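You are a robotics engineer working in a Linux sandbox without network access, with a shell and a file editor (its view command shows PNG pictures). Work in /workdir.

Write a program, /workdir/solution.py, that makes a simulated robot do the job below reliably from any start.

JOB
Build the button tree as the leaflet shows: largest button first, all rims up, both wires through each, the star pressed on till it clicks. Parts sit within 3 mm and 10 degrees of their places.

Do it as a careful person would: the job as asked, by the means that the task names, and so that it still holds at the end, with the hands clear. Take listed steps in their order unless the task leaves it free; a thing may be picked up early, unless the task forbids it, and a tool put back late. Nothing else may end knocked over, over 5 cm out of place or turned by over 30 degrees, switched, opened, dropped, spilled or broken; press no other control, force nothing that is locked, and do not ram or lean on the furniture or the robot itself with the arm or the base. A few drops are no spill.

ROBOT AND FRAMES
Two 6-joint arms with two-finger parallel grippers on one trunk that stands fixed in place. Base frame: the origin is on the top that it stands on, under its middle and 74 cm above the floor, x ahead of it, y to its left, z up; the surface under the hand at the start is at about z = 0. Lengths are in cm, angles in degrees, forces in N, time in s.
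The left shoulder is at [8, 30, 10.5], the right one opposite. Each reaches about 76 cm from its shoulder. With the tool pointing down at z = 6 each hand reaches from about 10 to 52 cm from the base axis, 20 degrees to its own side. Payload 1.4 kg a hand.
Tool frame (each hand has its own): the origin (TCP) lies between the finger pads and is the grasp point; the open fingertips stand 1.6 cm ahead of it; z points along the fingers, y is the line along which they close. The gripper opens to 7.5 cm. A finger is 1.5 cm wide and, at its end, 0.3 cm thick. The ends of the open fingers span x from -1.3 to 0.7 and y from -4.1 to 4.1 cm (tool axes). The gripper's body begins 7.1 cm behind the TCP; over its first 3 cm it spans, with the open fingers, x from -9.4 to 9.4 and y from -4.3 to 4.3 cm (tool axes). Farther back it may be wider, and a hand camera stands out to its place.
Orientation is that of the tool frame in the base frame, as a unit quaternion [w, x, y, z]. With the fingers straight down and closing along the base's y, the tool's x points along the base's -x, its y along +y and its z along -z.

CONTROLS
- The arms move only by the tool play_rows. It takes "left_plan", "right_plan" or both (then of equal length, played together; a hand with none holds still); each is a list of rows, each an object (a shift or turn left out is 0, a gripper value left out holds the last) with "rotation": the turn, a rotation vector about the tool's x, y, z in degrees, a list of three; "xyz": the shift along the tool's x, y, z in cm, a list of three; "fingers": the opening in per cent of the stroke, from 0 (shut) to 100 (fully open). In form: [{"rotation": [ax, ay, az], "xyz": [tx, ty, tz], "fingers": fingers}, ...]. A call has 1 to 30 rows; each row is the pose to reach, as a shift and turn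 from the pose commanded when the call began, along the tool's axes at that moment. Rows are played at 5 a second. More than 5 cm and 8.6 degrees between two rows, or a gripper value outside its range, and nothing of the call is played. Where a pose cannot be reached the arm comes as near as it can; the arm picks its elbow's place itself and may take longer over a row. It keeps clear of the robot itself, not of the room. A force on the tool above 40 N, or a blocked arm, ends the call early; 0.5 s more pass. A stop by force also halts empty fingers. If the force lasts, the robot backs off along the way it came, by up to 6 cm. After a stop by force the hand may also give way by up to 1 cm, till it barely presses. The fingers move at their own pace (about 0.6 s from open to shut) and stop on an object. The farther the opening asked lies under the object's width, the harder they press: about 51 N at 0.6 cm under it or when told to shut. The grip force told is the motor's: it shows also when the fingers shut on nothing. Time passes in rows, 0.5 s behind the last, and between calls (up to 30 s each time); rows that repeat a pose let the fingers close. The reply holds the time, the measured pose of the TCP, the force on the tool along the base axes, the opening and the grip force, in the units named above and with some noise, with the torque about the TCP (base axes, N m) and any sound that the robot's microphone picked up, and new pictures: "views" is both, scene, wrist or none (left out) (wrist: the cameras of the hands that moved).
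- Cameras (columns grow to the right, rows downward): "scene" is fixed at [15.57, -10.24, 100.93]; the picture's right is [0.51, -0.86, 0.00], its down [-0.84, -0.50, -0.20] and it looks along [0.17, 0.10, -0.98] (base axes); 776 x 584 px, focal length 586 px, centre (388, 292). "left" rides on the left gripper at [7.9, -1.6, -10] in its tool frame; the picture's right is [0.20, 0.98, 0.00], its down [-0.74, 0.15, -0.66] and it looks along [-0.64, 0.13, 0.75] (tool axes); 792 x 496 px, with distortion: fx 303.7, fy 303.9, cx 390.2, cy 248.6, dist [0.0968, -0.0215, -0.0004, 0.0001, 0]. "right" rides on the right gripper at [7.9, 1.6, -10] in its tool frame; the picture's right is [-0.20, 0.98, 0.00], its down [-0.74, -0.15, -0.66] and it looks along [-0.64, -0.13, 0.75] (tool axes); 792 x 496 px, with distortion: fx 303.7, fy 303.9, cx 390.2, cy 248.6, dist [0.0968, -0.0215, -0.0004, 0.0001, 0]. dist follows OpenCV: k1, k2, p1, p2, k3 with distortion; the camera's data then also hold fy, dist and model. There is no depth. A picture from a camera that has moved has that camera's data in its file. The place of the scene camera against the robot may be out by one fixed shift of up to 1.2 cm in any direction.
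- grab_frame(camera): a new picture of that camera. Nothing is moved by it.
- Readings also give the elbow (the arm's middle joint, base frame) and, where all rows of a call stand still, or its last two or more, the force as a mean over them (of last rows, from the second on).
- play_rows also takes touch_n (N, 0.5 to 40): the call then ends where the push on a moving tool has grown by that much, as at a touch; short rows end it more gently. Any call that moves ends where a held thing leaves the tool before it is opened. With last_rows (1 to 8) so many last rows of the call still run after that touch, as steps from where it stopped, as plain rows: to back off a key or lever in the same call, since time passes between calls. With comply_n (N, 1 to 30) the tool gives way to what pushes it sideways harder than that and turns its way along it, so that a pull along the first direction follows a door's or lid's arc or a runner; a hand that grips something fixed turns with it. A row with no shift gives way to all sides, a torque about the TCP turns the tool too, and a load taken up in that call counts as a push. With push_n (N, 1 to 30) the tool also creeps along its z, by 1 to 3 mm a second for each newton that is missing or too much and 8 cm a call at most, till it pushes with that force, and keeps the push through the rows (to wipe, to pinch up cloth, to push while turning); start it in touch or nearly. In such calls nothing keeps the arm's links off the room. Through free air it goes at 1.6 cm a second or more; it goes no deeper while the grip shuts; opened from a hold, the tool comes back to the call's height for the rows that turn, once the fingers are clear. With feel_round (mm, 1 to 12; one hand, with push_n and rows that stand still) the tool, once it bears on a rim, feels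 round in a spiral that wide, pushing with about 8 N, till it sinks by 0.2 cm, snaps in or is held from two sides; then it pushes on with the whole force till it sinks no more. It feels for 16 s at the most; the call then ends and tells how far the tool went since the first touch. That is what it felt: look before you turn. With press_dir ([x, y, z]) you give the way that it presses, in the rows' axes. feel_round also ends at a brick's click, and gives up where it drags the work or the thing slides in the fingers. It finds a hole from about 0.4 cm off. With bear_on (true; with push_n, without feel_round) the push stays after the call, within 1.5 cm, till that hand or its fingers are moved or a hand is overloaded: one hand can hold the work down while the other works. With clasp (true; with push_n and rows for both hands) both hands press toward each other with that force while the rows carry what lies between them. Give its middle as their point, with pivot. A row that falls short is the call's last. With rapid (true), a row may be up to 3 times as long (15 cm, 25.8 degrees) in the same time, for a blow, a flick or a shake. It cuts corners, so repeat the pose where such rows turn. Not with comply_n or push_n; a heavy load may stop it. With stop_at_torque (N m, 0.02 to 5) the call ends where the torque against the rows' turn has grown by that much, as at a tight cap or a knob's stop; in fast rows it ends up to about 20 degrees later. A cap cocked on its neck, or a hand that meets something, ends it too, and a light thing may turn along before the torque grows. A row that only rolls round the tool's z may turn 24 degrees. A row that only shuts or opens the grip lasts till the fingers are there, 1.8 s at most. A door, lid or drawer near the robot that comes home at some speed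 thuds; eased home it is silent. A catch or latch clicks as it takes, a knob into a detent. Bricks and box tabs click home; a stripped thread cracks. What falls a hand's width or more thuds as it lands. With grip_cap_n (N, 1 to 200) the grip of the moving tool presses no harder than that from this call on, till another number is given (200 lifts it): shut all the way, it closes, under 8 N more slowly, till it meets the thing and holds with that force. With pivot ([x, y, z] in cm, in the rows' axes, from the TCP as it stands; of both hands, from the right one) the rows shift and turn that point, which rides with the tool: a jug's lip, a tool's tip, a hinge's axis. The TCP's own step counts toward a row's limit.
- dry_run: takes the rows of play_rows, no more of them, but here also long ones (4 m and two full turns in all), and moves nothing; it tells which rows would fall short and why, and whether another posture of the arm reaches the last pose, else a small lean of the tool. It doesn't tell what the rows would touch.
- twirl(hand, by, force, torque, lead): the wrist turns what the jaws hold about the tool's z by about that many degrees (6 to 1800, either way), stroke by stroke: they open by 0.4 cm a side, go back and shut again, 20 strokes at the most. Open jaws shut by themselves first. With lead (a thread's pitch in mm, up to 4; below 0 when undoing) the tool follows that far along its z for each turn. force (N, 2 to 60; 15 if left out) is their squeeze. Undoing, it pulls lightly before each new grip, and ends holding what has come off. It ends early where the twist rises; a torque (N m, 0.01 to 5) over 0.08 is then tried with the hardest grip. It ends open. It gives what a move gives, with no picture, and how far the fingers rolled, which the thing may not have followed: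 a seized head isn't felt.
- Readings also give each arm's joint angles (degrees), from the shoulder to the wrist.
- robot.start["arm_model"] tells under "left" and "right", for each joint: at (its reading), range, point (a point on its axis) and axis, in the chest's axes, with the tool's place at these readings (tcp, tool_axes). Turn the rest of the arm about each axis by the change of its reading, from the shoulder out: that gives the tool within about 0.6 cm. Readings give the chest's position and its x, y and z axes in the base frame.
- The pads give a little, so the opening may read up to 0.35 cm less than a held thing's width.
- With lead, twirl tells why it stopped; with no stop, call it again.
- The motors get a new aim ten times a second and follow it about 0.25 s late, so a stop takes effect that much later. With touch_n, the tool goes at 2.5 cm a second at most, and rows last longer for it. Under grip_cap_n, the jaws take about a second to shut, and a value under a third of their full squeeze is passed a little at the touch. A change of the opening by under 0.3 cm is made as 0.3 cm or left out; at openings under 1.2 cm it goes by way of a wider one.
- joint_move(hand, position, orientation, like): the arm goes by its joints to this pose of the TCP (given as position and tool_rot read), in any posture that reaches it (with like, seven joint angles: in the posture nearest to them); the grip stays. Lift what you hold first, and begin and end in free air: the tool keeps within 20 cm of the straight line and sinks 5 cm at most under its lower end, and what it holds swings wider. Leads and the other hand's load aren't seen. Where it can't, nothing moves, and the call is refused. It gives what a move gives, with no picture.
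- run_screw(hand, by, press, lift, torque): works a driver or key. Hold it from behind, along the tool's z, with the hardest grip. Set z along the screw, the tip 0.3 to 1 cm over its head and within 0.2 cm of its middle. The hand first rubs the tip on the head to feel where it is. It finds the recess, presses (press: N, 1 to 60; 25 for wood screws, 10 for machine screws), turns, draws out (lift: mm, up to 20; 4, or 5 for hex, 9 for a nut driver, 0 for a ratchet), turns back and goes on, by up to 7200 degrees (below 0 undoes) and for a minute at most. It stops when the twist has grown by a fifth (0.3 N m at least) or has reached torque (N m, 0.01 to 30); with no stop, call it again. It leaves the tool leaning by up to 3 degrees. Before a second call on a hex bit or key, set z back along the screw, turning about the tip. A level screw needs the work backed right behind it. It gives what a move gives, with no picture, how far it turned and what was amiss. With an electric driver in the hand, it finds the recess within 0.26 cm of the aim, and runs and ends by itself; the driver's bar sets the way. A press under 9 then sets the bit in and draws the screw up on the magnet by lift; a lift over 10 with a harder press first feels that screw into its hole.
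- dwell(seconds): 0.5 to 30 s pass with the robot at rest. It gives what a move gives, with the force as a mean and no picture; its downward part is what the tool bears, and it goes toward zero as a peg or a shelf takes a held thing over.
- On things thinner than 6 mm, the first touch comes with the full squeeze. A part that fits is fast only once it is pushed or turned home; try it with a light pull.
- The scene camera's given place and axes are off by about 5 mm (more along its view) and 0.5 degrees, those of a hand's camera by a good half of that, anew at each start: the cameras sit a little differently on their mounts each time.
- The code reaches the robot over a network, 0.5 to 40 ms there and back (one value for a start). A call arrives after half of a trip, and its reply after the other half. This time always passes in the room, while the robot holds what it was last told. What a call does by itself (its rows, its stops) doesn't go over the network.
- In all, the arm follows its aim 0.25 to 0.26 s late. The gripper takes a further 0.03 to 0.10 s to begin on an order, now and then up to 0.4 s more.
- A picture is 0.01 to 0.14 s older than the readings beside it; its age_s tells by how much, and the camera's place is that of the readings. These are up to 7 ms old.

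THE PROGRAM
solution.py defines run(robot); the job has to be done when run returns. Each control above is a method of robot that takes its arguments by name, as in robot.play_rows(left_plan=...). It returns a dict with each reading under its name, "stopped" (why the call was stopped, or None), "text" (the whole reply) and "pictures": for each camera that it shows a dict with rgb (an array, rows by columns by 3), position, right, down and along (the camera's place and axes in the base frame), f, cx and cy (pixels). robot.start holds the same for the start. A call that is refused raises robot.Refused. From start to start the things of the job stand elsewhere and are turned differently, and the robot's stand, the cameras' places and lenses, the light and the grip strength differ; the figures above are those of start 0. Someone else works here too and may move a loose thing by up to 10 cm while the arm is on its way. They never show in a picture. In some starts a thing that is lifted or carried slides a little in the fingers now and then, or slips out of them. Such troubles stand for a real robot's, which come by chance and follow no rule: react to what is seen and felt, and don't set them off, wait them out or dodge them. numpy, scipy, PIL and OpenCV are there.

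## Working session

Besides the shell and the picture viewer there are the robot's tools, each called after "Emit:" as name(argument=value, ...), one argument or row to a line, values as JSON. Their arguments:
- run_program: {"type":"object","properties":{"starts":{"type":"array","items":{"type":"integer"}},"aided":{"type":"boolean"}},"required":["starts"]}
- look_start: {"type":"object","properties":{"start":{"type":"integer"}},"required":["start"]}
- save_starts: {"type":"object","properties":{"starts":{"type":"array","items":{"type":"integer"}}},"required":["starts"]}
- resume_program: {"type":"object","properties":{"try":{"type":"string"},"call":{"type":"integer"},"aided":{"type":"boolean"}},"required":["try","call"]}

Start 0 reads:
t: 0.0
left_position: [39.97, 29.69, 11.44]
left_tool_rot: [0.004, -0.004, 1.0, -0.004]
left_wrist_force: [0.4, -0.2, 0.7]
left_wrist_torque: [-0.01, 0.0, 0.01]
left_width: 7.5
left_grasp_force: 0.0
left_joint angles: [0.2, 24.5, 0.0, 76.9, 78.0, 89.5, 0.7]
left_elbow: [19.01, 29.91, 34.5]
right_position: [39.94, -29.73, 13.04]
right_tool_rot: [0.003, 0.005, 1.0, 0.003]
right_wrist_force: [-0.4, 0.7, -0.3]
right_wrist_torque: [-0.02, -0.05, -0.01]
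right_width: 7.5
right_grasp_force: 0.0
right_joint angles: [0.2, 24.8, 0.0, 72.9, 81.9, 89.6, 0.8]
right_elbow: [19.1, -30.01, 34.52]
chest position: [-0.0, 0.0, 10.5]
chest axes: [[1.0, 0.0, 0.0], [0.0, 1.0, 0.0], [0.0, 0.0, 1.0]]
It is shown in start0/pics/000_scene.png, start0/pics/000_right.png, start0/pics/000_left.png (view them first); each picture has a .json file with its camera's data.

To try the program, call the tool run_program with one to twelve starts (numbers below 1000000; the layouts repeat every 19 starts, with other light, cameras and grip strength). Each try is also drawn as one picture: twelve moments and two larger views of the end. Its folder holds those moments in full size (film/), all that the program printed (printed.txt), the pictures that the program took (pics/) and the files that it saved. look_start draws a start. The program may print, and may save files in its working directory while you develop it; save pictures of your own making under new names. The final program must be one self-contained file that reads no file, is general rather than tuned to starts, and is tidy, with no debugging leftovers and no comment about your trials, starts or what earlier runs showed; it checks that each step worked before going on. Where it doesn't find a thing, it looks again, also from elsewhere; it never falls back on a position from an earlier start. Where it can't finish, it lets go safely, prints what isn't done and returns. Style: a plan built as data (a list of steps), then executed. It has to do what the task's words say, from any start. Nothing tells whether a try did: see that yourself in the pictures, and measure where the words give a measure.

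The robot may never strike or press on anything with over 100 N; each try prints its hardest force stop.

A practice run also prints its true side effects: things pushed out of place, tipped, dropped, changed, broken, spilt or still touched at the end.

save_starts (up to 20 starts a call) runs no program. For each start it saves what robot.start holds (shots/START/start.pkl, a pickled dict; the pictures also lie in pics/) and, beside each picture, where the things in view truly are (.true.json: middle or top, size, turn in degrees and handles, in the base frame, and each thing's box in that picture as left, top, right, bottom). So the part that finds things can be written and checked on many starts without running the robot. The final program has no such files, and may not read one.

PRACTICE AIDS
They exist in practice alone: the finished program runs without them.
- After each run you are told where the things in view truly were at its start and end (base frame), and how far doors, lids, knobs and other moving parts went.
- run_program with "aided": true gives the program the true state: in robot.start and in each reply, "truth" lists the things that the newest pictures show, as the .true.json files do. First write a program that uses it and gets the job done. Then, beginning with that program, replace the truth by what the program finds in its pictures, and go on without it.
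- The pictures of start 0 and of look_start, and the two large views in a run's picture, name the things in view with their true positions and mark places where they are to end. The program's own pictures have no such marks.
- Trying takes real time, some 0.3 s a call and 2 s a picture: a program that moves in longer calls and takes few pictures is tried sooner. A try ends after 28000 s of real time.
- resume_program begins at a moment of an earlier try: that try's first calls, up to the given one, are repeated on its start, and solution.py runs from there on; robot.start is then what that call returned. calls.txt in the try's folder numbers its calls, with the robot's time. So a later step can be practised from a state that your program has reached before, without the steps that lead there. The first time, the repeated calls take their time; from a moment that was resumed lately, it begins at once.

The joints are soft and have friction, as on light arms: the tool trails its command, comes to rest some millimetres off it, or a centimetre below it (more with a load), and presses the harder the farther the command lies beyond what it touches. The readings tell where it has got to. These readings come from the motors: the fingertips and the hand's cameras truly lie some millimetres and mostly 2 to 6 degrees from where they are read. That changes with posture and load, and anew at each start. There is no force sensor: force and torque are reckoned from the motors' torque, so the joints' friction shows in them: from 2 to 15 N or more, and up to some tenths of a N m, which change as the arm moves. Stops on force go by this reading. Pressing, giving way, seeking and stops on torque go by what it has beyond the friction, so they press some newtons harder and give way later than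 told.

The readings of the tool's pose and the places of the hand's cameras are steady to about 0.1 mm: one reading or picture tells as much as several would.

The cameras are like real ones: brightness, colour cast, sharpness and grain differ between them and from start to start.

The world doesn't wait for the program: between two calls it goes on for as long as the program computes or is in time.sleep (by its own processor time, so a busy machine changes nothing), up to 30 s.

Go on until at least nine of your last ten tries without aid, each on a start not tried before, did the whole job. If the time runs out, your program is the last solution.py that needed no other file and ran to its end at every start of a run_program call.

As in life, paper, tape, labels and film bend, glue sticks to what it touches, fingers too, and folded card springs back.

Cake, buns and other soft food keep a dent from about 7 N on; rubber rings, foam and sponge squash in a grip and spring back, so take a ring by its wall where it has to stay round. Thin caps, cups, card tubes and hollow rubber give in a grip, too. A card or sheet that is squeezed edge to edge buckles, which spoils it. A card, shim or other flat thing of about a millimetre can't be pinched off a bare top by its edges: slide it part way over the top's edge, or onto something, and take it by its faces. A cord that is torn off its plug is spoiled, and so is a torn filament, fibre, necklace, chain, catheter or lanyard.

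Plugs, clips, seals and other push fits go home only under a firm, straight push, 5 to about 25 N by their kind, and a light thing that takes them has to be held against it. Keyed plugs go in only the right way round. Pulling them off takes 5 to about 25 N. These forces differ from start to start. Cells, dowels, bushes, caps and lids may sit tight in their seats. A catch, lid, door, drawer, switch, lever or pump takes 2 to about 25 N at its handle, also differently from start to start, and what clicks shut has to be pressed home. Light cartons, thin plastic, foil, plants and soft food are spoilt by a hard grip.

```bash
cd /workdir; ls -laR . | head -50; for f in start0/pics/*.json; do echo $f; cat $f; echo; done; nproc; free -g; python3 -V; pip list 2>/dev/null
```

```text
.:
total 16
drwxr-xr-x  4 agent agent 4096 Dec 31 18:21 .
drwxr-xr-x 22 root  root  4096 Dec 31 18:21 ..
drwxr-xr-x  2 agent agent 4096 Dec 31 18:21 pics
drwxr-xr-x  3 agent agent 4096 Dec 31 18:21 start0

./pics:
total 8
drwxr-xr-x 2 agent agent 4096 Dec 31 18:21 .
drwxr-xr-x 4 agent agent 4096 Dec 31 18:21 ..

./start0:
total 12
drwxr-xr-x 3 agent agent 4096 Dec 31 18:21 .
drwxr-xr-x 4 agent agent 4096 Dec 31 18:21 ..
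drwxr-xr-x 2 agent agent 4096 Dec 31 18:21 pics

./start0/pics:
total 1484
drwxr-xr-x 2 agent agent   4096 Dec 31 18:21 .
drwxr-xr-x 3 agent agent   4096 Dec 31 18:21 ..
-rw-r--r-- 1 agent agent    274 Jan  1  1970 000_left.json
-rw-r--r-- 1 agent agent 452067 Jan  1  1970 000_left.png
-rw-r--r-- 1 agent agent    275 Jan  1  1970 000_right.json
-rw-r--r-- 1 agent agent 391205 Jan  1  1970 000_right.png
-rw-r--r-- 1 agent agent    197 Jan  1  1970 000_scene.json
-rw-r--r-- 1 agent agent 649645 Jan  1  1970 000_scene.png
start0/pics/000_left.json
{"position": [32.05, 28.07, 21.42], "right": [-0.2112, 0.9774, -0.0105], "down": [0.7323, 0.1653, 0.6606], "along": [0.6474, 0.1318, -0.7507], "f": 303.7, "cx": 390.2, "cy": 248.6, "fy": 303.9, "dist": [0.0968, -0.0215, -0.0004, 0.0001, 0], "model": "radial", "age_s": 0.05}
start0/pics/000_right.json
{"position": [32.02, -28.14, 23.05], "right": [0.2127, 0.9771, 0.0069], "down": [0.7327, -0.1642, 0.6604], "along": [0.6463, -0.1354, -0.7509], "f": 303.7, "cx": 390.2, "cy": 248.6, "fy": 303.9, "dist": [0.0968, -0.0215, -0.0004, 0.0001, 0], "model": "radial", "age_s": 0.05}
start0/pics/000_scene.json
{"position": [15.57, -10.24, 100.93], "right": [0.5108, -0.8597, 0.0], "down": [-0.8418, -0.5001, -0.2031], "along": [0.1746, 0.1038, -0.9792], "f": 585.8, "cx": 388.0, "cy": 292.0, "age_s": 0.045}
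2
               total        used        free      shared  buff/cache   available
Mem:               3           0           3           0           0           3
Swap:              0           0           0
Python 3.13.15
```

View /workdir/start0/pics/000_scene.png

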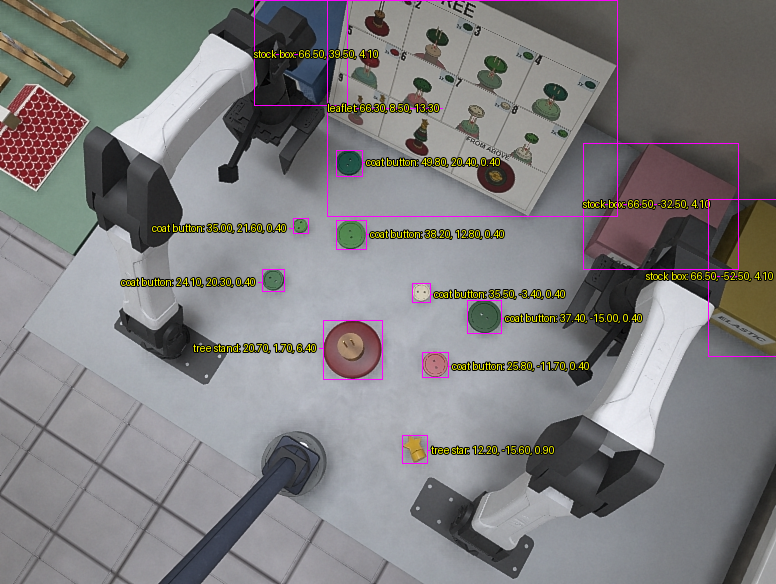

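View /workdir/start0/pics/000_right.png

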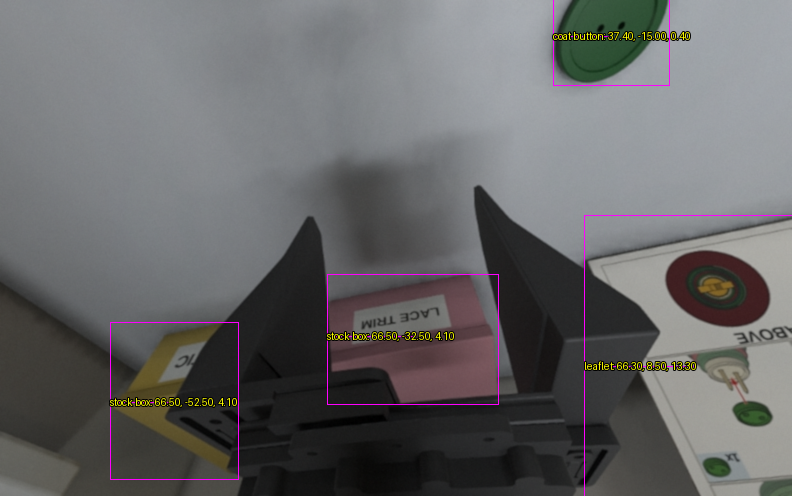

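View /workdir/start0/pics/000_left.png

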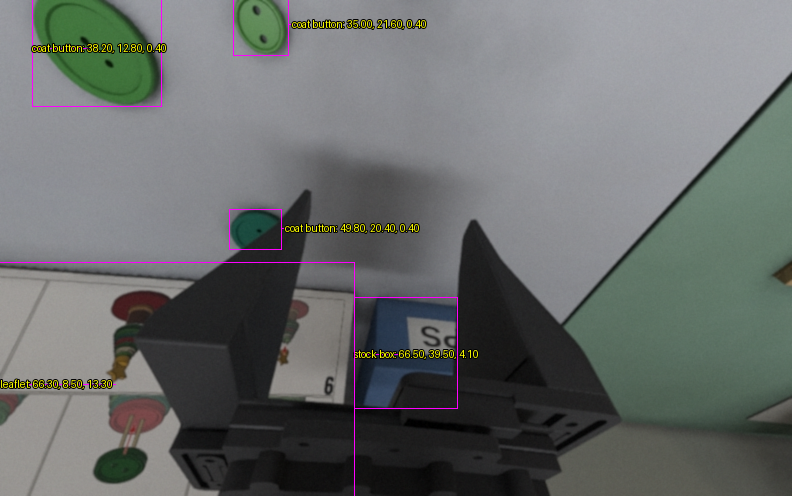

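Emit:
save_starts(
  starts=[0,1,2,3,4,5,6,7,8,9,10,11,12,13,14,15,16,17,18],
)

```text
shots/0: start.pkl, pics/000_scene.true.json, pics/000_right.true.json, pics/000_left.true.json
shots/1: start.pkl, pics/000_scene.true.json, pics/000_right.true.json, pics/000_left.true.json
shots/2: start.pkl, pics/000_scene.true.json, pics/000_right.true.json, pics/000_left.true.json
shots/3: start.pkl, pics/000_scene.true.json, pics/000_right.true.json, pics/000_left.true.json
shots/4: start.pkl, pics/000_scene.true.json, pics/000_right.true.json, pics/000_left.true.json
shots/5: start.pkl, pics/000_scene.true.json, pics/000_right.true.json, pics/000_left.true.json
shots/6: start.pkl, pics/000_scene.true.json, pics/000_right.true.json, pics/000_left.true.json
shots/7: start.pkl, pics/000_scene.true.json, pics/000_right.true.json, pics/000_left.true.json
shots/8: start.pkl, pics/000_scene.true.json, pics/000_right.true.json, pics/000_left.true.json
shots/9: start.pkl, pics/000_scene.true.json, pics/000_right.true.json, pics/000_left.true.json
shots/10: start.pkl, pics/000_scene.true.json, pics/000_right.true.json, pics/000_left.true.json
shots/11: start.pkl, pics/000_scene.true.json, pics/000_right.true.json, pics/000_left.true.json
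shots/12: start.pkl, pics/000_scene.true.json, pics/000_right.true.json, pics/000_left.true.json
shots/13: start.pkl, pics/000_scene.true.json, pics/000_right.true.json, pics/000_left.true.json
shots/14: start.pkl, pics/000_scene.true.json, pics/000_right.true.json, pics/000_left.true.json
shots/15: start.pkl, pics/000_scene.true.json, pics/000_right.true.json, pics/000_left.true.json
shots/16: start.pkl, pics/000_scene.true.json, pics/000_right.true.json, pics/000_left.true.json
shots/17: start.pkl, pics/000_scene.true.json, pics/000_right.true.json, pics/000_left.true.json
shots/18: start.pkl, pics/000_scene.true.json, pics/000_right.true.json, pics/000_left.true.json
```

```bash
cd /workdir; ls -R shots/0; cat shots/0/pics/000_scene.true.json; python3 -c "
import pickle
d=pickle.load(open('shots/0/start.pkl','rb'))
for k,v in d.items():
    if k=='pictures':
        for c,p in v.items(): print(c,{a:(b if a!='rgb' else b.shape) for a,b in p.items()})
    else: print(k,repr(v))
"; python3 -c "
import numpy, scipy, cv2, PIL; print(numpy.__version__, scipy.__version__, cv2.__version__, PIL.__version__)"; python3 -c "import matplotlib"; python3 -c "import mujoco"
```

```text
shots/0:
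pics
start.pkl

shots/0/pics:
000_left.json
000_left.png
000_left.true.json
000_right.json
000_right.png
000_right.true.json
000_scene.json
000_scene.png
000_scene.true.json
{"time_s": 0.0, "things": [{"name": "tree stand", "centre": [20.7, 1.7, 6.4], "size": [10.0, 10.0, 12.9], "yaw": 138.0, "tilt": 0, "foot_top_z": [0.0, 12.9], "box": [323, 320, 382, 379]}, {"name": "coat button", "centre": [37.4, -15.0, 0.4], "size": [5.8, 5.8, 0.8], "yaw": 80.0, "tilt": 0, "foot_top_z": [0.0, 0.8], "box": [467, 300, 501, 333]}, {"name": "coat button", "centre": [38.2, 12.8, 0.4], "size": [5.3, 5.3, 0.8], "yaw": -137.0, "tilt": 0, "foot_top_z": [0.0, 0.8], "box": [336, 220, 366, 249]}, {"name": "coat button", "centre": [49.8, 20.4, 0.4], "size": [4.8, 4.8, 0.8], "yaw": -172.0, "tilt": 0, "foot_top_z": [0.0, 0.8], "box": [336, 150, 362, 176]}, {"name": "coat button", "centre": [25.8, -11.7, 0.4], "size": [4.3, 4.3, 0.8], "yaw": 49.0, "tilt": 0, "foot_top_z": [0.0, 0.8], "box": [422, 352, 448, 377]}, {"name": "coat button", "centre": [24.1, 20.3, 0.4], "size": [3.8, 3.8, 0.8], "yaw": -93.0, "tilt": 0, "foot_top_z": [0.0, 0.8], "box": [262, 269, 284, 291]}, {"name": "coat button", "centre": [35.5, -3.4, 0.4], "size": [3.2, 3.2, 0.8], "yaw": 117.0, "tilt": 0, "foot_top_z": [0.0, 0.8], "box": [412, 283, 430, 302]}, {"name": "coat button", "centre": [35.0, 21.6, 0.4], "size": [2.6, 2.6, 0.8], "yaw": 11.0, "tilt": 0, "foot_top_z": [0.0, 0.8], "box": [293, 218, 308, 233]}, {"name": "tree star", "centre": [12.2, -15.6, 0.9], "size": [3.6, 2.4, 4.4], "yaw": 144.0, "tilt": 103, "foot_top_z": [-1.1, 2.9], "box": [402, 435, 427, 463]}, {"name": "stock box", "centre": [66.5, -32.5, 4.1], "size": [16.3, 20.3, 8.2], "yaw": -90.0, "tilt": 0, "foot_top_z": [0.0, 8.2], "box": [583, 143, 738, 269]}, {"name":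 "stock box", "centre": [66.5, 39.5, 4.1], "size": [16.3, 20.3, 8.2], "yaw": -90.0, "tilt": 0, "foot_top_z": [0.0, 8.2], "box": [254, 0, 347, 105]}, {"name": "leaflet", "centre": [66.3, 8.5, 13.3], "size": [42.0, 19.3, 26.5], "yaw": -88.0, "tilt": 0, "foot_top_z": [0.0, 26.5], "box": [327, 0, 617, 216]}, {"name": "stock box", "centre": [66.5, -52.5, 4.1], "size": [16.3, 20.3, 8.2], "yaw": -90.0, "tilt": 0, "foot_top_z": [0.0, 8.2], "box": [708, 199, 776, 356]}]}stopped None
text 't: 0.0\nleft_position: [39.97, 29.69, 11.44]\nleft_tool_rot: [0.004, -0.004, 1.0, -0.004]\nleft_wrist_force: [0.4, -0.2, 0.7]\nleft_wrist_torque: [-0.01, 0.0, 0.01]\nleft_width: 7.5\nleft_grasp_force: 0.0\nleft_joint angles: [0.2, 24.5, 0.0, 76.9, 78.0, 89.5, 0.7]\nleft_elbow: [19.01, 29.91, 34.5]\nright_position: [39.94, -29.73, 13.04]\nright_tool_rot: [0.003, 0.005, 1.0, 0.003]\nright_wrist_force: [-0.4, 0.7, -0.3]\nright_wrist_torque: [-0.02, -0.05, -0.01]\nright_width: 7.5\nright_grasp_force: 0.0\nright_joint angles: [0.2, 24.8, 0.0, 72.9, 81.9, 89.6, 0.8]\nright_elbow: [19.1, -30.01, 34.52]\nchest position: [-0.0, 0.0, 10.5]\nchest axes: [[1.0, 0.0, 0.0], [0.0, 1.0, 0.0], [0.0, 0.0, 1.0]]'
t 0.0
left_position [39.97, 29.69, 11.44]
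left_tool_rot [0.004, -0.004, 1.0, -0.004]
left_wrist_force [0.4, -0.2, 0.7]
left_wrist_torque [-0.01, 0.0, 0.01]
left_width 7.5
left_grasp_force 0.0
left_joint angles [0.2, 24.5, 0.0, 76.9, 78.0, 89.5, 0.7]
left_elbow [19.01, 29.91, 34.5]
right_position [39.94, -29.73, 13.04]
right_tool_rot [0.003, 0.005, 1.0, 0.003]
right_wrist_force [-0.4, 0.7, -0.3]
right_wrist_torque [-0.02, -0.05, -0.01]
right_width 7.5
right_grasp_force 0.0
right_joint angles [0.2, 24.8, 0.0, 72.9, 81.9, 89.6, 0.8]
right_elbow [19.1, -30.01, 34.52]
chest position [-0.0, 0.0, 10.5]
chest axes [[1.0, 0.0, 0.0], [0.0, 1.0, 0.0], [0.0, 0.0, 1.0]]
scene {'position': array([ 15.57, -10.24, 100.93]), 'right': array([ 0.5108, -0.8597,  0.    ]), 'down': array([-0.8418, -0.5001, -0.2031]), 'along': array([ 0.1746,  0.1038, -0.9792]), 'f': 585.8, 'cx': 388.0, 'cy': 292.0, 'age_s': 0.045, 'rgb': (584, 776, 3)}
right {'position': array([ 32.02, -28.14,  23.05]), 'right': array([0.2127, 0.9771, 0.0069]), 'down': array([ 0.7327, -0.1642,  0.6604]), 'along': array([ 0.6463, -0.1354, -0.7509]), 'f': 303.7, 'cx': 390.2, 'cy': 248.6, 'fy': 303.9, 'dist': array([ 0.0968, -0.0215, -0.0004,  0.0001,  0.    ]), 'model': 'radial', 'age_s': 0.05, 'rgb': (496, 792, 3)}
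left {'position': array([32.05, 28.07, 21.42]), 'right': array([-0.2112,  0.9774, -0.0105]), 'down': array([0.7323, 0.1653, 0.6606]), 'along': array([ 0.6474,  0.1318, -0.7507]), 'f': 303.7, 'cx': 390.2, 'cy': 248.6, 'fy': 303.9, 'dist': array([ 0.0968, -0.0215, -0.0004,  0.0001,  0.    ]), 'model': 'radial', 'age_s': 0.05, 'rgb': (496, 792, 3)}
arm_model {'left': {'at': [0.22, 24.55, 0.0, 76.92, 78.05, 89.53, 0.72], 'range': [[-148.0, 173.0], [-88.0, 118.0], [0.0, 0.0], [2.0, 175.0], [-88.0, 88.0], [2.0, 178.0], [-118.0, 118.0]], 'point': [[6.0, 30.0, -4.09], [8.0, 29.99, 0.0], [8.0, 29.99, 0.0], [18.97, 29.95, 24.02], [44.17, 29.85, 25.03], [48.18, 29.84, 17.66], [44.26, 29.82, 14.1]], 'axis': [[0.0, 0.0, -1.0], [0.0039, 1.0, 0.0], [0.0, 0.0, 0.0], [0.0039, 1.0, 0.0], [0.0039, 1.0, 0.0], [1.0, -0.0039, 0.0084], [-0.0084, 0.0083, 0.9999]], 'slides': [False, False, False, False, False, False, False], 'tcp': [39.97, 29.68, 0.96], 'tool_axes': [[-0.9999, -0.0087, -0.0083], [-0.0086, 0.9999, -0.0084], [0.0084, -0.0083, -0.9999]]}, 'right': {'at': [0.18, 24.81, 0.0, 72.94, 81.85, 89.62, 0.77], 'range': [[-148.0, 173.0], [-88.0, 118.0], [0.0, 0.0], [2.0, 175.0], [-88.0, 88.0], [2.0, 178.0], [-118.0, 118.0]], 'point': [[6.0, -30.0, -4.09], [8.0, -29.99, 0.0], [8.0, -29.99, 0.0], [19.08, -29.96, 23.97], [44.16, -29.88, 26.61], [48.16, -29.87, 19.23], [44.24, -29.86, 15.68]], 'axis': [[0.0, 0.0, 1.0], [-0.0031, 1.0, 0.0], [0.0, 0.0, 0.0], [-0.0031, 1.0, 0.0], [-0.0031, 1.0, 0.0], [-1.0, -0.0031, -0.0069], [0.0069, 0.0066, -1.0]], 'slides': [False, False, False, False, False, False, False], 'tcp': [39.93, -29.72, 2.55], 'tool_axes': [[-0.9999, 0.0102, -0.0068], [0.0102, 0.9999, 0.0067], [0.0069, 0.0066, -1.0]]}}
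2.3.5 1.16.1 4.12.0 12.3.0Traceback (most recent call last):
  File "<string>", line 1, in <module>
    import matplotlib
ModuleNotFoundError: No module named 'matplotlib'
```

```bash
cd /workdir; python3 - <<'E'
import json
for s in range(19):
    d=json.load(open(f'shots/{s}/pics/000_scene.true.json'))
    print('---',s, json.load(open(f'shots/{s}/pics/000_scene.json'))['position'])
    for t in d['things']:
        if t['name'] in('stock box',): continue
        print('  ',t['name'],t['centre'],t['size'],t['yaw'],t['tilt'],t['foot_top_z'], {k:v for k,v in t.items() if k not in('name','centre','size','yaw','tilt','foot_top_z','box')})
E
python3 - <<'E'
from PIL import Image
import glob
ims=[Image.open(f'/workdir/shots/{s}/pics/000_scene.png') for s in range(19)]
print([i.size for i in ims])
for k in range(0,19,4):
    m=Image.new('RGB',(1600,1200))
    for j,i in enumerate(ims[k:k+4]): m.paste(i,((j%2)*800,(j//2)*600))
    m.save(f'/tmp/m{k//4}.png')
E
```

```text
--- 0 [15.57, -10.24, 100.93]
   tree stand [20.7, 1.7, 6.4] [10.0, 10.0, 12.9] 138.0 0 [0.0, 12.9] {}
   coat button [37.4, -15.0, 0.4] [5.8, 5.8, 0.8] 80.0 0 [0.0, 0.8] {}
   coat button [38.2, 12.8, 0.4] [5.3, 5.3, 0.8] -137.0 0 [0.0, 0.8] {}
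   coat button [49.8, 20.4, 0.4] [4.8, 4.8, 0.8] -172.0 0 [0.0, 0.8] {}
   coat button [25.8, -11.7, 0.4] [4.3, 4.3, 0.8] 49.0 0 [0.0, 0.8] {}
   coat button [24.1, 20.3, 0.4] [3.8, 3.8, 0.8] -93.0 0 [0.0, 0.8] {}
   coat button [35.5, -3.4, 0.4] [3.2, 3.2, 0.8] 117.0 0 [0.0, 0.8] {}
   coat button [35.0, 21.6, 0.4] [2.6, 2.6, 0.8] 11.0 0 [0.0, 0.8] {}
   tree star [12.2, -15.6, 0.9] [3.6, 2.4, 4.4] 144.0 103 [-1.1, 2.9] {}
   leaflet [66.3, 8.5, 13.3] [42.0, 19.3, 26.5] -88.0 0 [0.0, 26.5] {}
--- 1 [6.89, 0.38, 101.63]
   tree stand [39.2, 2.0, 6.4] [10.0, 10.0, 12.9] -8.0 0 [0.0, 12.9] {}
   coat button [37.5, -24.8, 0.4] [5.8, 5.8, 0.8] 88.0 0 [0.0, 0.8] {}
   coat button [25.6, -7.5, 0.4] [5.3, 5.3, 0.8] 70.0 0 [0.0, 0.8] {}
   coat button [42.7, 19.8, 0.4] [4.8, 4.8, 0.8] 14.0 0 [0.0, 0.8] {}
   coat button [12.7, -10.7, 0.4] [4.3, 4.3, 0.8] 23.0 0 [0.0, 0.8] {}
   coat button [34.3, 25.3, 0.4] [3.8, 3.8, 0.8] -178.0 0 [0.0, 0.8] {}
   coat button [48.1, -9.0, 0.4] [3.2, 3.2, 0.8] -135.0 0 [0.0, 0.8] {}
   coat button [50.9, 1.3, 0.4] [2.6, 2.6, 0.8] 151.0 0 [0.0, 0.8] {}
   tree star [33.2, -14.9, 0.9] [3.6, 2.4, 4.4] -175.0 103 [-1.1, 2.9] {}
   leaflet [66.0, 7.3, 13.3] [42.0, 19.3, 26.5] -84.0 0 [0.0, 26.5] {}
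--- 2 [-11.41, 59.41, 112.21]
   tree stand [39.3, 5.4, 6.4] [10.0, 10.0, 12.9] -69.0 0 [0.0, 12.9] {}
   coat button [38.2, -18.9, 0.4] [5.8, 5.8, 0.8] 150.0 0 [0.0, 0.8] {}
   coat button [33.0, -7.3, 0.4] [5.3, 5.3, 0.8] 97.0 0 [0.0, 0.8] {}
   coat button [42.3, 28.2, 0.4] [4.8, 4.8, 0.8] 29.0 0 [0.0, 0.8] {}
   coat button [23.2, -2.7, 0.4] [4.3, 4.3, 0.8] 107.0 0 [0.0, 0.8] {}
   coat button [23.2, 24.7, 0.4] [3.8, 3.8, 0.8] -167.0 0 [0.0, 0.8] {}
   coat button [45.7, -11.8, 0.4] [3.2, 3.2, 0.8] 18.0 0 [0.0, 0.8] {}
   coat button [14.4, 11.0, 0.4] [2.6, 2.6, 0.8] 90.0 0 [0.0, 0.8] {}
   tree star [12.8, -21.5, 0.9] [3.6, 2.4, 4.4] -13.0 103 [-1.1, 2.9] {}
   leaflet [62.4, -4.5, 13.3] [42.0, 19.3, 26.5] -93.0 0 [0.0, 26.5] {}
   gable panel [45.4, 70.4, 4.4] [13.2, 0.2, 8.0] -90.0 2 [0.4, 8.4] {}
--- 3 [10.83, 1.72, 102.97]
   tree stand [14.1, 7.0, 6.4] [10.0, 10.0, 12.9] -164.0 0 [0.0, 12.9] {}
   coat button [44.8, -20.9, 0.4] [5.8, 5.8, 0.8] 151.0 0 [0.0, 0.8] {}
   coat button [31.6, 17.2, 0.4] [5.3, 5.3, 0.8] 177.0 0 [0.0, 0.8] {}
   coat button [46.0, 23.8, 0.4] [4.8, 4.8, 0.8] -67.0 0 [0.0, 0.8] {}
   coat button [31.9, -13.4, 0.4] [4.3, 4.3, 0.8] 66.0 0 [0.0, 0.8] {}
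   coat button [19.8, 16.8, 0.4] [3.8, 3.8, 0.8] -5.0 0 [0.0, 0.8] {}
   coat button [32.8, -5.7, 0.4] [3.2, 3.2, 0.8] 77.0 0 [0.0, 0.8] {}
   coat button [42.4, 9.9, 0.4] [2.6, 2.6, 0.8] 12.0 0 [0.0, 0.8] {}
   tree star [22.0, -23.5, 0.9] [3.6, 2.4, 4.4] 34.0 103 [-1.1, 2.9] {}
   leaflet [61.9, 0.7, 13.3] [42.0, 19.3, 26.5] -93.0 0 [0.0, 26.5] {}
--- 4 [-77.66, 94.42, 93.87]
   tree stand [39.6, 7.8, 6.4] [10.0, 10.0, 12.9] -139.0 0 [0.0, 12.9] {}
   coat button [35.9, -20.3, 0.4] [5.8, 5.8, 0.8] 74.0 0 [0.0, 0.8] {}
   coat button [15.7, 6.7, 0.4] [5.3, 5.3, 0.8] 10.0 0 [0.0, 0.8] {}
   coat button [32.0, 23.9, 0.4] [4.8, 4.8, 0.8] 73.0 0 [0.0, 0.8] {}
   coat button [32.9, -3.7, 0.4] [4.3, 4.3, 0.8] -19.0 0 [0.0, 0.8] {}
   coat button [19.1, -0.4, 0.4] [3.2, 3.2, 0.8] 57.0 0 [0.0, 0.8] {}
   coat button [24.3, 3.3, 0.4] [2.6, 2.6, 0.8] -6.0 0 [0.0, 0.8] {}
   tree star [23.7, -11.7, 0.9] [3.6, 2.4, 4.4] -166.0 103 [-1.1, 2.9] {}
   leaflet [59.6, -1.1, 13.3] [42.0, 19.3, 26.5] -88.0 0 [0.0, 26.5] {}
   gable panel [40.4, 70.4, 4.4] [13.2, 0.2, 8.0] -90.0 2 [0.4, 8.4] {}
--- 5 [-20.61, -48.6, 66.19]
   tree stand [36.8, 12.1, 6.4] [10.0, 10.0, 12.9] 87.0 0 [0.0, 12.9] {}
   coat button [36.9, -6.9, 0.4] [5.8, 5.8, 0.8] 132.0 0 [0.0, 0.8] {}
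   coat button [26.4, 19.4, 0.4] [5.3, 5.3, 0.8] -155.0 0 [0.0, 0.8] {}
   coat button [38.7, 42.3, 0.4] [4.8, 4.8, 0.8] 67.0 0 [0.0, 0.8] {}
   coat button [16.2, -1.4, 0.4] [4.3, 4.3, 0.8] 163.0 0 [0.0, 0.8] {}
   coat button [15.9, 26.5, 0.4] [3.8, 3.8, 0.8] 12.0 0 [0.0, 0.8] {}
   coat button [47.8, 5.1, 0.4] [3.2, 3.2, 0.8] -153.0 0 [0.0, 0.8] {}
   coat button [41.1, 28.3, 0.4] [2.6, 2.6, 0.8] -115.0 0 [0.0, 0.8] {}
   tree star [24.7, -19.2, 0.9] [3.6, 2.4, 4.4] 127.0 103 [-1.1, 2.9] {}
   leaflet [67.6, 15.2, 13.3] [42.0, 19.3, 26.5] -91.0 0 [0.0, 26.5] {}
--- 6 [-16.98, -48.09, 75.35]
   tree stand [31.1, 4.5, 6.4] [10.0, 10.0, 12.9] -50.0 0 [0.0, 12.9] {}
   coat button [35.9, -12.5, 0.4] [5.8, 5.8, 0.8] -19.0 0 [0.0, 0.8] {}
   coat button [14.7, 19.6, 0.4] [5.3, 5.3, 0.8] 105.0 0 [0.0, 0.8] {}
   coat button [43.0, 30.1, 0.4] [4.8, 4.8, 0.8] 161.0 0 [0.0, 0.8] {}
   coat button [26.8, -9.4, 0.4] [4.3, 4.3, 0.8] -170.0 0 [0.0, 0.8] {}
   coat button [36.0, 28.7, 0.4] [3.8, 3.8, 0.8] 4.0 0 [0.0, 0.8] {}
   coat button [45.9, -1.3, 0.4] [3.2, 3.2, 0.8] -20.0 0 [0.0, 0.8] {}
   coat button [34.5, 16.0, 0.4] [2.6, 2.6, 0.8] -73.0 0 [0.0, 0.8] {}
   tree star [15.7, -2.4, 0.9] [3.6, 2.4, 4.4] -159.0 103 [-0.8, 2.6] {}
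   leaflet [61.5, 5.9, 13.3] [42.0, 19.3, 26.5] -92.0 0 [0.0, 26.5] {}
--- 7 [-9.99, -35.33, 84.72]
   tree stand [26.4, 5.7, 6.4] [10.0, 10.0, 12.9] 137.0 0 [0.0, 12.9] {}
   coat button [39.5, -18.5, 0.4] [5.8, 5.8, 0.8] -128.0 0 [0.0, 0.8] {}
   coat button [25.4, 23.9, 0.4] [5.3, 5.3, 0.8] 180.0 0 [0.0, 0.8] {}
   coat button [31.1, 39.0, 0.4] [4.8, 4.8, 0.8] 155.0 0 [0.0, 0.8] {}
   coat button [20.6, -6.2, 0.4] [4.3, 4.3, 0.8] 1.0 0 [0.0, 0.8] {}
   coat button [13.9, 34.9, 0.4] [3.8, 3.8, 0.8] 109.0 0 [0.0, 0.8] {}
   coat button [42.2, 1.6, 0.4] [3.2, 3.2, 0.8] 76.0 0 [0.0, 0.8] {}
   coat button [43.1, 12.2, 0.4] [2.6, 2.6, 0.8] -150.0 0 [0.0, 0.8] {}
   tree star [28.1, -22.6, 0.9] [3.6, 2.4, 4.4] -46.0 103 [-1.1, 2.9] {}
   leaflet [57.4, 7.3, 13.3] [42.0, 19.3, 26.5] -89.0 0 [0.0, 26.5] {}
--- 8 [-8.34, 48.42, 72.96]
   tree stand [42.8, -16.9, 6.4] [10.0, 10.0, 12.9] 50.0 0 [0.0, 12.9] {}
   coat button [33.6, -33.6, 0.4] [5.8, 5.8, 0.8] -152.0 0 [0.0, 0.8] {}
   coat button [34.9, 8.5, 0.4] [5.3, 5.3, 0.8] 36.0 0 [0.0, 0.8] {}
   coat button [35.6, 24.5, 0.4] [4.8, 4.8, 0.8] 103.0 0 [0.0, 0.8] {}
   coat button [22.0, -22.0, 0.4] [4.3, 4.3, 0.8] 122.0 0 [0.0, 0.8] {}
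   coat button [8.9, 4.4, 0.4] [3.8, 3.8, 0.8] -28.0 0 [0.0, 0.8] {}
   coat button [30.0, -7.7, 0.4] [3.2, 3.2, 0.8] -63.0 0 [0.0, 0.8] {}
   coat button [45.0, -5.5, 0.4] [2.6, 2.6, 0.8] 10.0 0 [0.0, 0.8] {}
   tree star [12.9, -22.5, 0.9] [3.6, 2.4, 4.4] -86.0 103 [-1.1, 2.9] {}
   leaflet [64.2, -6.5, 13.3] [42.0, 19.3, 26.5] -83.0 0 [0.0, 26.5] {}
   gable panel [45.4, 65.4, 4.4] [13.2, 0.2, 8.0] -90.0 2 [0.4, 8.4] {}
--- 9 [0.34, -9.93, 97.03]
   tree stand [37.2, 8.2, 6.4] [10.0, 10.0, 12.9] -121.0 0 [0.0, 12.9] {}
   coat button [35.5, -18.6, 0.4] [5.8, 5.8, 0.8] 132.0 0 [0.0, 0.8] {}
   coat button [25.9, 2.8, 0.4] [5.3, 5.3, 0.8] -176.0 0 [0.0, 0.8] {}
   coat button [42.3, 25.2, 0.4] [4.8, 4.8, 0.8] 158.0 0 [0.0, 0.8] {}
   coat button [20.3, -13.8, 0.4] [4.3, 4.3, 0.8] -101.0 0 [0.0, 0.8] {}
   coat button [21.5, 20.9, 0.4] [3.8, 3.8, 0.8] 143.0 0 [0.0, 0.8] {}
   coat button [35.2, -5.4, 0.4] [3.2, 3.2, 0.8] -31.0 0 [0.0, 0.8] {}
   coat button [48.5, 9.3, 0.4] [2.6, 2.6, 0.8] -79.0 0 [0.0, 0.8] {}
   tree star [10.7, -16.3, 0.9] [3.6, 2.4, 4.4] -84.0 103 [-1.1, 2.9] {}
   leaflet [65.7, 4.3, 13.3] [42.0, 19.3, 26.5] -96.0 0 [0.0, 26.5] {}
--- 10 [-3.39, -41.18, 82.33]
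   tree stand [23.6, 7.7, 6.4] [10.0, 10.0, 12.9] 3.0 0 [0.0, 12.9] {}
   coat button [40.8, -5.4, 0.4] [5.8, 5.8, 0.8] -148.0 0 [0.0, 0.8] {}
   coat button [29.9, 21.2, 0.4] [5.3, 5.3, 0.8] 171.0 0 [0.0, 0.8] {}
   coat button [39.8, 37.3, 0.4] [4.8, 4.8, 0.8] 12.0 0 [0.0, 0.8] {}
   coat button [23.6, -5.5, 0.4] [4.3, 4.3, 0.8] 11.0 0 [0.0, 0.8] {}
   coat button [21.6, 24.6, 0.4] [3.8, 3.8, 0.8] -106.0 0 [0.0, 0.8] {}
   coat button [40.9, 9.1, 0.4] [3.2, 3.2, 0.8] -74.0 0 [0.0, 0.8] {}
   coat button [33.0, 7.8, 0.4] [2.6, 2.6, 0.8] -41.0 0 [0.0, 0.8] {}
   tree star [16.8, -13.4, 0.9] [3.6, 2.4, 4.4] -148.0 103 [-0.8, 2.6] {}
   leaflet [60.8, 5.0, 13.3] [42.0, 19.3, 26.5] -79.0 0 [0.0, 26.5] {}
--- 11 [-48.9, 78.62, 94.44]
   tree stand [32.6, 10.9, 6.4] [10.0, 10.0, 12.9] 144.0 0 [0.0, 12.9] {}
   coat button [25.7, -24.1, 0.4] [5.8, 5.8, 0.8] 51.0 0 [0.0, 0.8] {}
   coat button [20.3, -12.8, 0.4] [5.3, 5.3, 0.8] 160.0 0 [0.0, 0.8] {}
   coat button [17.0, 36.5, 0.4] [4.8, 4.8, 0.8] -67.0 0 [0.0, 0.8] {}
   coat button [9.3, -3.4, 0.4] [4.3, 4.3, 0.8] -59.0 0 [0.0, 0.8] {}
   coat button [16.1, 17.3, 0.4] [3.8, 3.8, 0.8] -28.0 0 [0.0, 0.8] {}
   coat button [22.8, -2.6, 0.4] [3.2, 3.2, 0.8] -76.0 0 [0.0, 0.8] {}
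   coat button [35.1, -5.6, 0.4] [2.6, 2.6, 0.8] -17.0 0 [0.0, 0.8] {}
   tree star [3.0, -16.1, 0.9] [3.6, 2.4, 4.4] -178.0 103 [-0.8, 2.6] {}
   leaflet [51.8, 2.8, 13.3] [42.0, 19.3, 26.5] -91.0 0 [0.0, 26.5] {}
--- 12 [-11.35, -48.77, 76.68]
   tree stand [18.1, 5.0, 6.4] [10.0, 10.0, 12.9] -16.0 0 [0.0, 12.9] {}
   coat button [32.0, -24.4, 0.4] [5.8, 5.8, 0.8] 61.0 0 [0.0, 0.8] {}
   coat button [30.4, 14.3, 0.4] [5.3, 5.3, 0.8] 38.0 0 [0.0, 0.8] {}
   coat button [36.9, 37.5, 0.4] [4.8, 4.8, 0.8] 57.0 0 [0.0, 0.8] {}
   coat button [21.5, -4.9, 0.4] [4.3, 4.3, 0.8] -2.0 0 [0.0, 0.8] {}
   coat button [27.4, 24.0, 0.4] [3.8, 3.8, 0.8] -30.0 0 [0.0, 0.8] {}
   coat button [31.7, 0.0, 0.4] [3.2, 3.2, 0.8] 48.0 0 [0.0, 0.8] {}
   coat button [38.0, 22.8, 0.4] [2.6, 2.6, 0.8] -156.0 0 [0.0, 0.8] {}
   tree star [15.4, -7.9, 0.9] [3.6, 2.4, 4.4] -1.0 103 [-1.1, 2.9] {}
   leaflet [56.2, 8.7, 13.3] [42.0, 19.3, 26.5] -88.0 0 [0.0, 26.5] {}
--- 13 [8.31, -6.4, 100.95]
   tree stand [39.8, 2.2, 6.4] [10.0, 10.0, 12.9] -79.0 0 [0.0, 12.9] {}
   coat button [47.1, -26.0, 0.4] [5.8, 5.8, 0.8] -135.0 0 [0.0, 0.8] {}
   coat button [31.4, 14.9, 0.4] [5.3, 5.3, 0.8] -72.0 0 [0.0, 0.8] {}
   coat button [45.8, 28.2, 0.4] [4.8, 4.8, 0.8] -7.0 0 [0.0, 0.8] {}
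   coat button [31.2, -14.5, 0.4] [4.3, 4.3, 0.8] -83.0 0 [0.0, 0.8] {}
   coat button [18.8, 16.7, 0.4] [3.8, 3.8, 0.8] 138.0 0 [0.0, 0.8] {}
   coat button [29.3, -5.2, 0.4] [3.2, 3.2, 0.8] -89.0 0 [0.0, 0.8] {}
   coat button [46.2, 21.7, 0.4] [2.6, 2.6, 0.8] 13.0 0 [0.0, 0.8] {}
   tree star [18.8, -22.0, 0.9] [3.6, 2.4, 4.4] 145.0 103 [-1.1, 2.9] {}
   leaflet [63.9, 4.2, 13.3] [42.0, 19.3, 26.5] -89.0 0 [0.0, 26.5] {}
--- 14 [-20.63, -46.44, 79.01]
   tree stand [29.1, 6.6, 6.4] [10.0, 10.0, 12.9] 95.0 0 [0.0, 12.9] {}
   coat button [35.3, -11.8, 0.4] [5.8, 5.8, 0.8] 54.0 0 [0.0, 0.8] {}
   coat button [8.5, 13.7, 0.4] [5.3, 5.3, 0.8] 6.0 0 [0.0, 0.8] {}
   coat button [37.1, 25.2, 0.4] [4.8, 4.8, 0.8] 41.0 0 [0.0, 0.8] {}
   coat button [17.1, -2.9, 0.4] [4.3, 4.3, 0.8] -93.0 0 [0.0, 0.8] {}
   coat button [28.7, 30.4, 0.4] [3.8, 3.8, 0.8] 160.0 0 [0.0, 0.8] {}
   coat button [25.2, -3.9, 0.4] [3.2, 3.2, 0.8] -168.0 0 [0.0, 0.8] {}
   coat button [39.5, 4.9, 0.4] [2.6, 2.6, 0.8] -172.0 0 [0.0, 0.8] {}
   tree star [12.1, -10.4, 0.9] [3.6, 2.4, 4.4] -120.0 103 [-0.8, 2.6] {}
   leaflet [56.6, 7.7, 13.3] [42.0, 19.3, 26.5] -99.0 0 [0.0, 26.5] {}
--- 15 [11.55, 6.09, 99.68]
   tree stand [16.8, 6.7, 6.4] [10.0, 10.0, 12.9] -38.0 0 [0.0, 12.9] {}
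   coat button [41.2, -15.4, 0.4] [5.8, 5.8, 0.8] -163.0 0 [0.0, 0.8] {}
   coat button [32.4, 20.5, 0.4] [5.3, 5.3, 0.8] -90.0 0 [0.0, 0.8] {}
   coat button [37.5, 29.7, 0.4] [4.8, 4.8, 0.8] -10.0 0 [0.0, 0.8] {}
   coat button [17.1, -11.4, 0.4] [4.3, 4.3, 0.8] 110.0 0 [0.0, 0.8] {}
   coat button [21.1, 24.5, 0.4] [3.8, 3.8, 0.8] -128.0 0 [0.0, 0.8] {}
   coat button [29.1, -3.8, 0.4] [3.2, 3.2, 0.8] -61.0 0 [0.0, 0.8] {}
   coat button [39.7, -3.1, 0.4] [2.6, 2.6, 0.8] 112.0 0 [0.0, 0.8] {}
   tree star [29.3, -28.2, 0.9] [3.6, 2.4, 4.4] -5.0 103 [-1.1, 2.9] {}
   leaflet [64.4, 1.2, 13.3] [42.0, 19.3, 26.5] -83.0 0 [0.0, 26.5] {}
--- 16 [-26.2, 43.32, 69.14]
   tree stand [40.8, 4.6, 6.4] [10.0, 10.0, 12.9] -179.0 0 [0.0, 12.9] {}
   coat button [37.2, -30.2, 0.4] [5.8, 5.8, 0.8] 64.0 0 [0.0, 0.8] {}
   coat button [21.3, 1.4, 0.4] [5.3, 5.3, 0.8] 149.0 0 [0.0, 0.8] {}
   coat button [42.6, 23.9, 0.4] [4.8, 4.8, 0.8] 44.0 0 [0.0, 0.8] {}
   coat button [21.6, -12.5, 0.4] [4.3, 4.3, 0.8] -130.0 0 [0.0, 0.8] {}
   coat button [14.7, 14.6, 0.4] [3.8, 3.8, 0.8] -113.0 0 [0.0, 0.8] {}
   coat button [30.7, -12.0, 0.4] [3.2, 3.2, 0.8] 134.0 0 [0.0, 0.8] {}
   coat button [28.4, 3.8, 0.4] [2.6, 2.6, 0.8] -65.0 0 [0.0, 0.8] {}
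   tree star [28.8, -28.1, 0.9] [3.6, 2.4, 4.4] -162.0 103 [-1.1, 2.9] {}
   leaflet [59.2, -3.8, 13.3] [42.0, 19.3, 26.5] -86.0 0 [0.0, 26.5] {}
--- 17 [-4.2, -47.85, 77.87]
   tree stand [35.5, 4.4, 6.4] [10.0, 10.0, 12.9] 97.0 0 [0.0, 12.9] {}
   coat button [26.1, -15.5, 0.4] [5.8, 5.8, 0.8] 125.0 0 [0.0, 0.8] {}
   coat button [21.9, 14.6, 0.4] [5.3, 5.3, 0.8] -40.0 0 [0.0, 0.8] {}
   coat button [38.2, 30.7, 0.4] [4.8, 4.8, 0.8] 146.0 0 [0.0, 0.8] {}
   coat button [23.6, 0.1, 0.4] [4.3, 4.3, 0.8] -139.0 0 [0.0, 0.8] {}
   coat button [28.2, 25.0, 0.4] [3.8, 3.8, 0.8] -83.0 0 [0.0, 0.8] {}
   coat button [35.3, -13.1, 0.4] [3.2, 3.2, 0.8] -114.0 0 [0.0, 0.8] {}
   coat button [35.3, 22.3, 0.4] [2.6, 2.6, 0.8] -138.0 0 [0.0, 0.8] {}
   tree star [13.0, -10.4, 0.9] [3.6, 2.4, 4.4] 65.0 103 [-1.1, 2.9] {}
   leaflet [57.7, 12.3, 13.3] [42.0, 19.3, 26.5] -88.0 0 [0.0, 26.5] {}
--- 18 [-16.86, -42.16, 80.22]
   tree stand [30.5, 3.1, 6.4] [10.0, 10.0, 12.9] 165.0 0 [0.0, 12.9] {}
   coat button [12.5, 12.0, 0.4] [5.3, 5.3, 0.8] 149.0 0 [0.0, 0.8] {}
   coat button [37.7, 22.4, 0.4] [4.8, 4.8, 0.8] -154.0 0 [0.0, 0.8] {}
   coat button [19.0, -5.1, 0.4] [4.3, 4.3, 0.8] 116.0 0 [0.0, 0.8] {}
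   coat button [18.3, 22.8, 0.4] [3.8, 3.8, 0.8] -159.0 0 [0.0, 0.8] {}
   coat button [27.4, -12.3, 0.4] [3.2, 3.2, 0.8] 18.0 0 [0.0, 0.8] {}
   coat button [29.3, 12.6, 0.4] [2.6, 2.6, 0.8] -124.0 0 [0.0, 0.8] {}
   tree star [19.5, -14.3, 0.9] [3.6, 2.4, 4.4] 171.0 103 [-1.1, 2.9] {}
   leaflet [55.8, 3.9, 13.3] [42.0, 19.3, 26.5] -93.0 0 [0.0, 26.5] {}
[(776, 584), (776, 584), (776, 584), (776, 584), (776, 584), (776, 584), (776, 584), (776, 584), (776, 584), (776, 584), (776, 584), (776, 584), (776, 584), (776, 584), (776, 584), (776, 584), (776, 584), (776, 584), (776, 584)]
```

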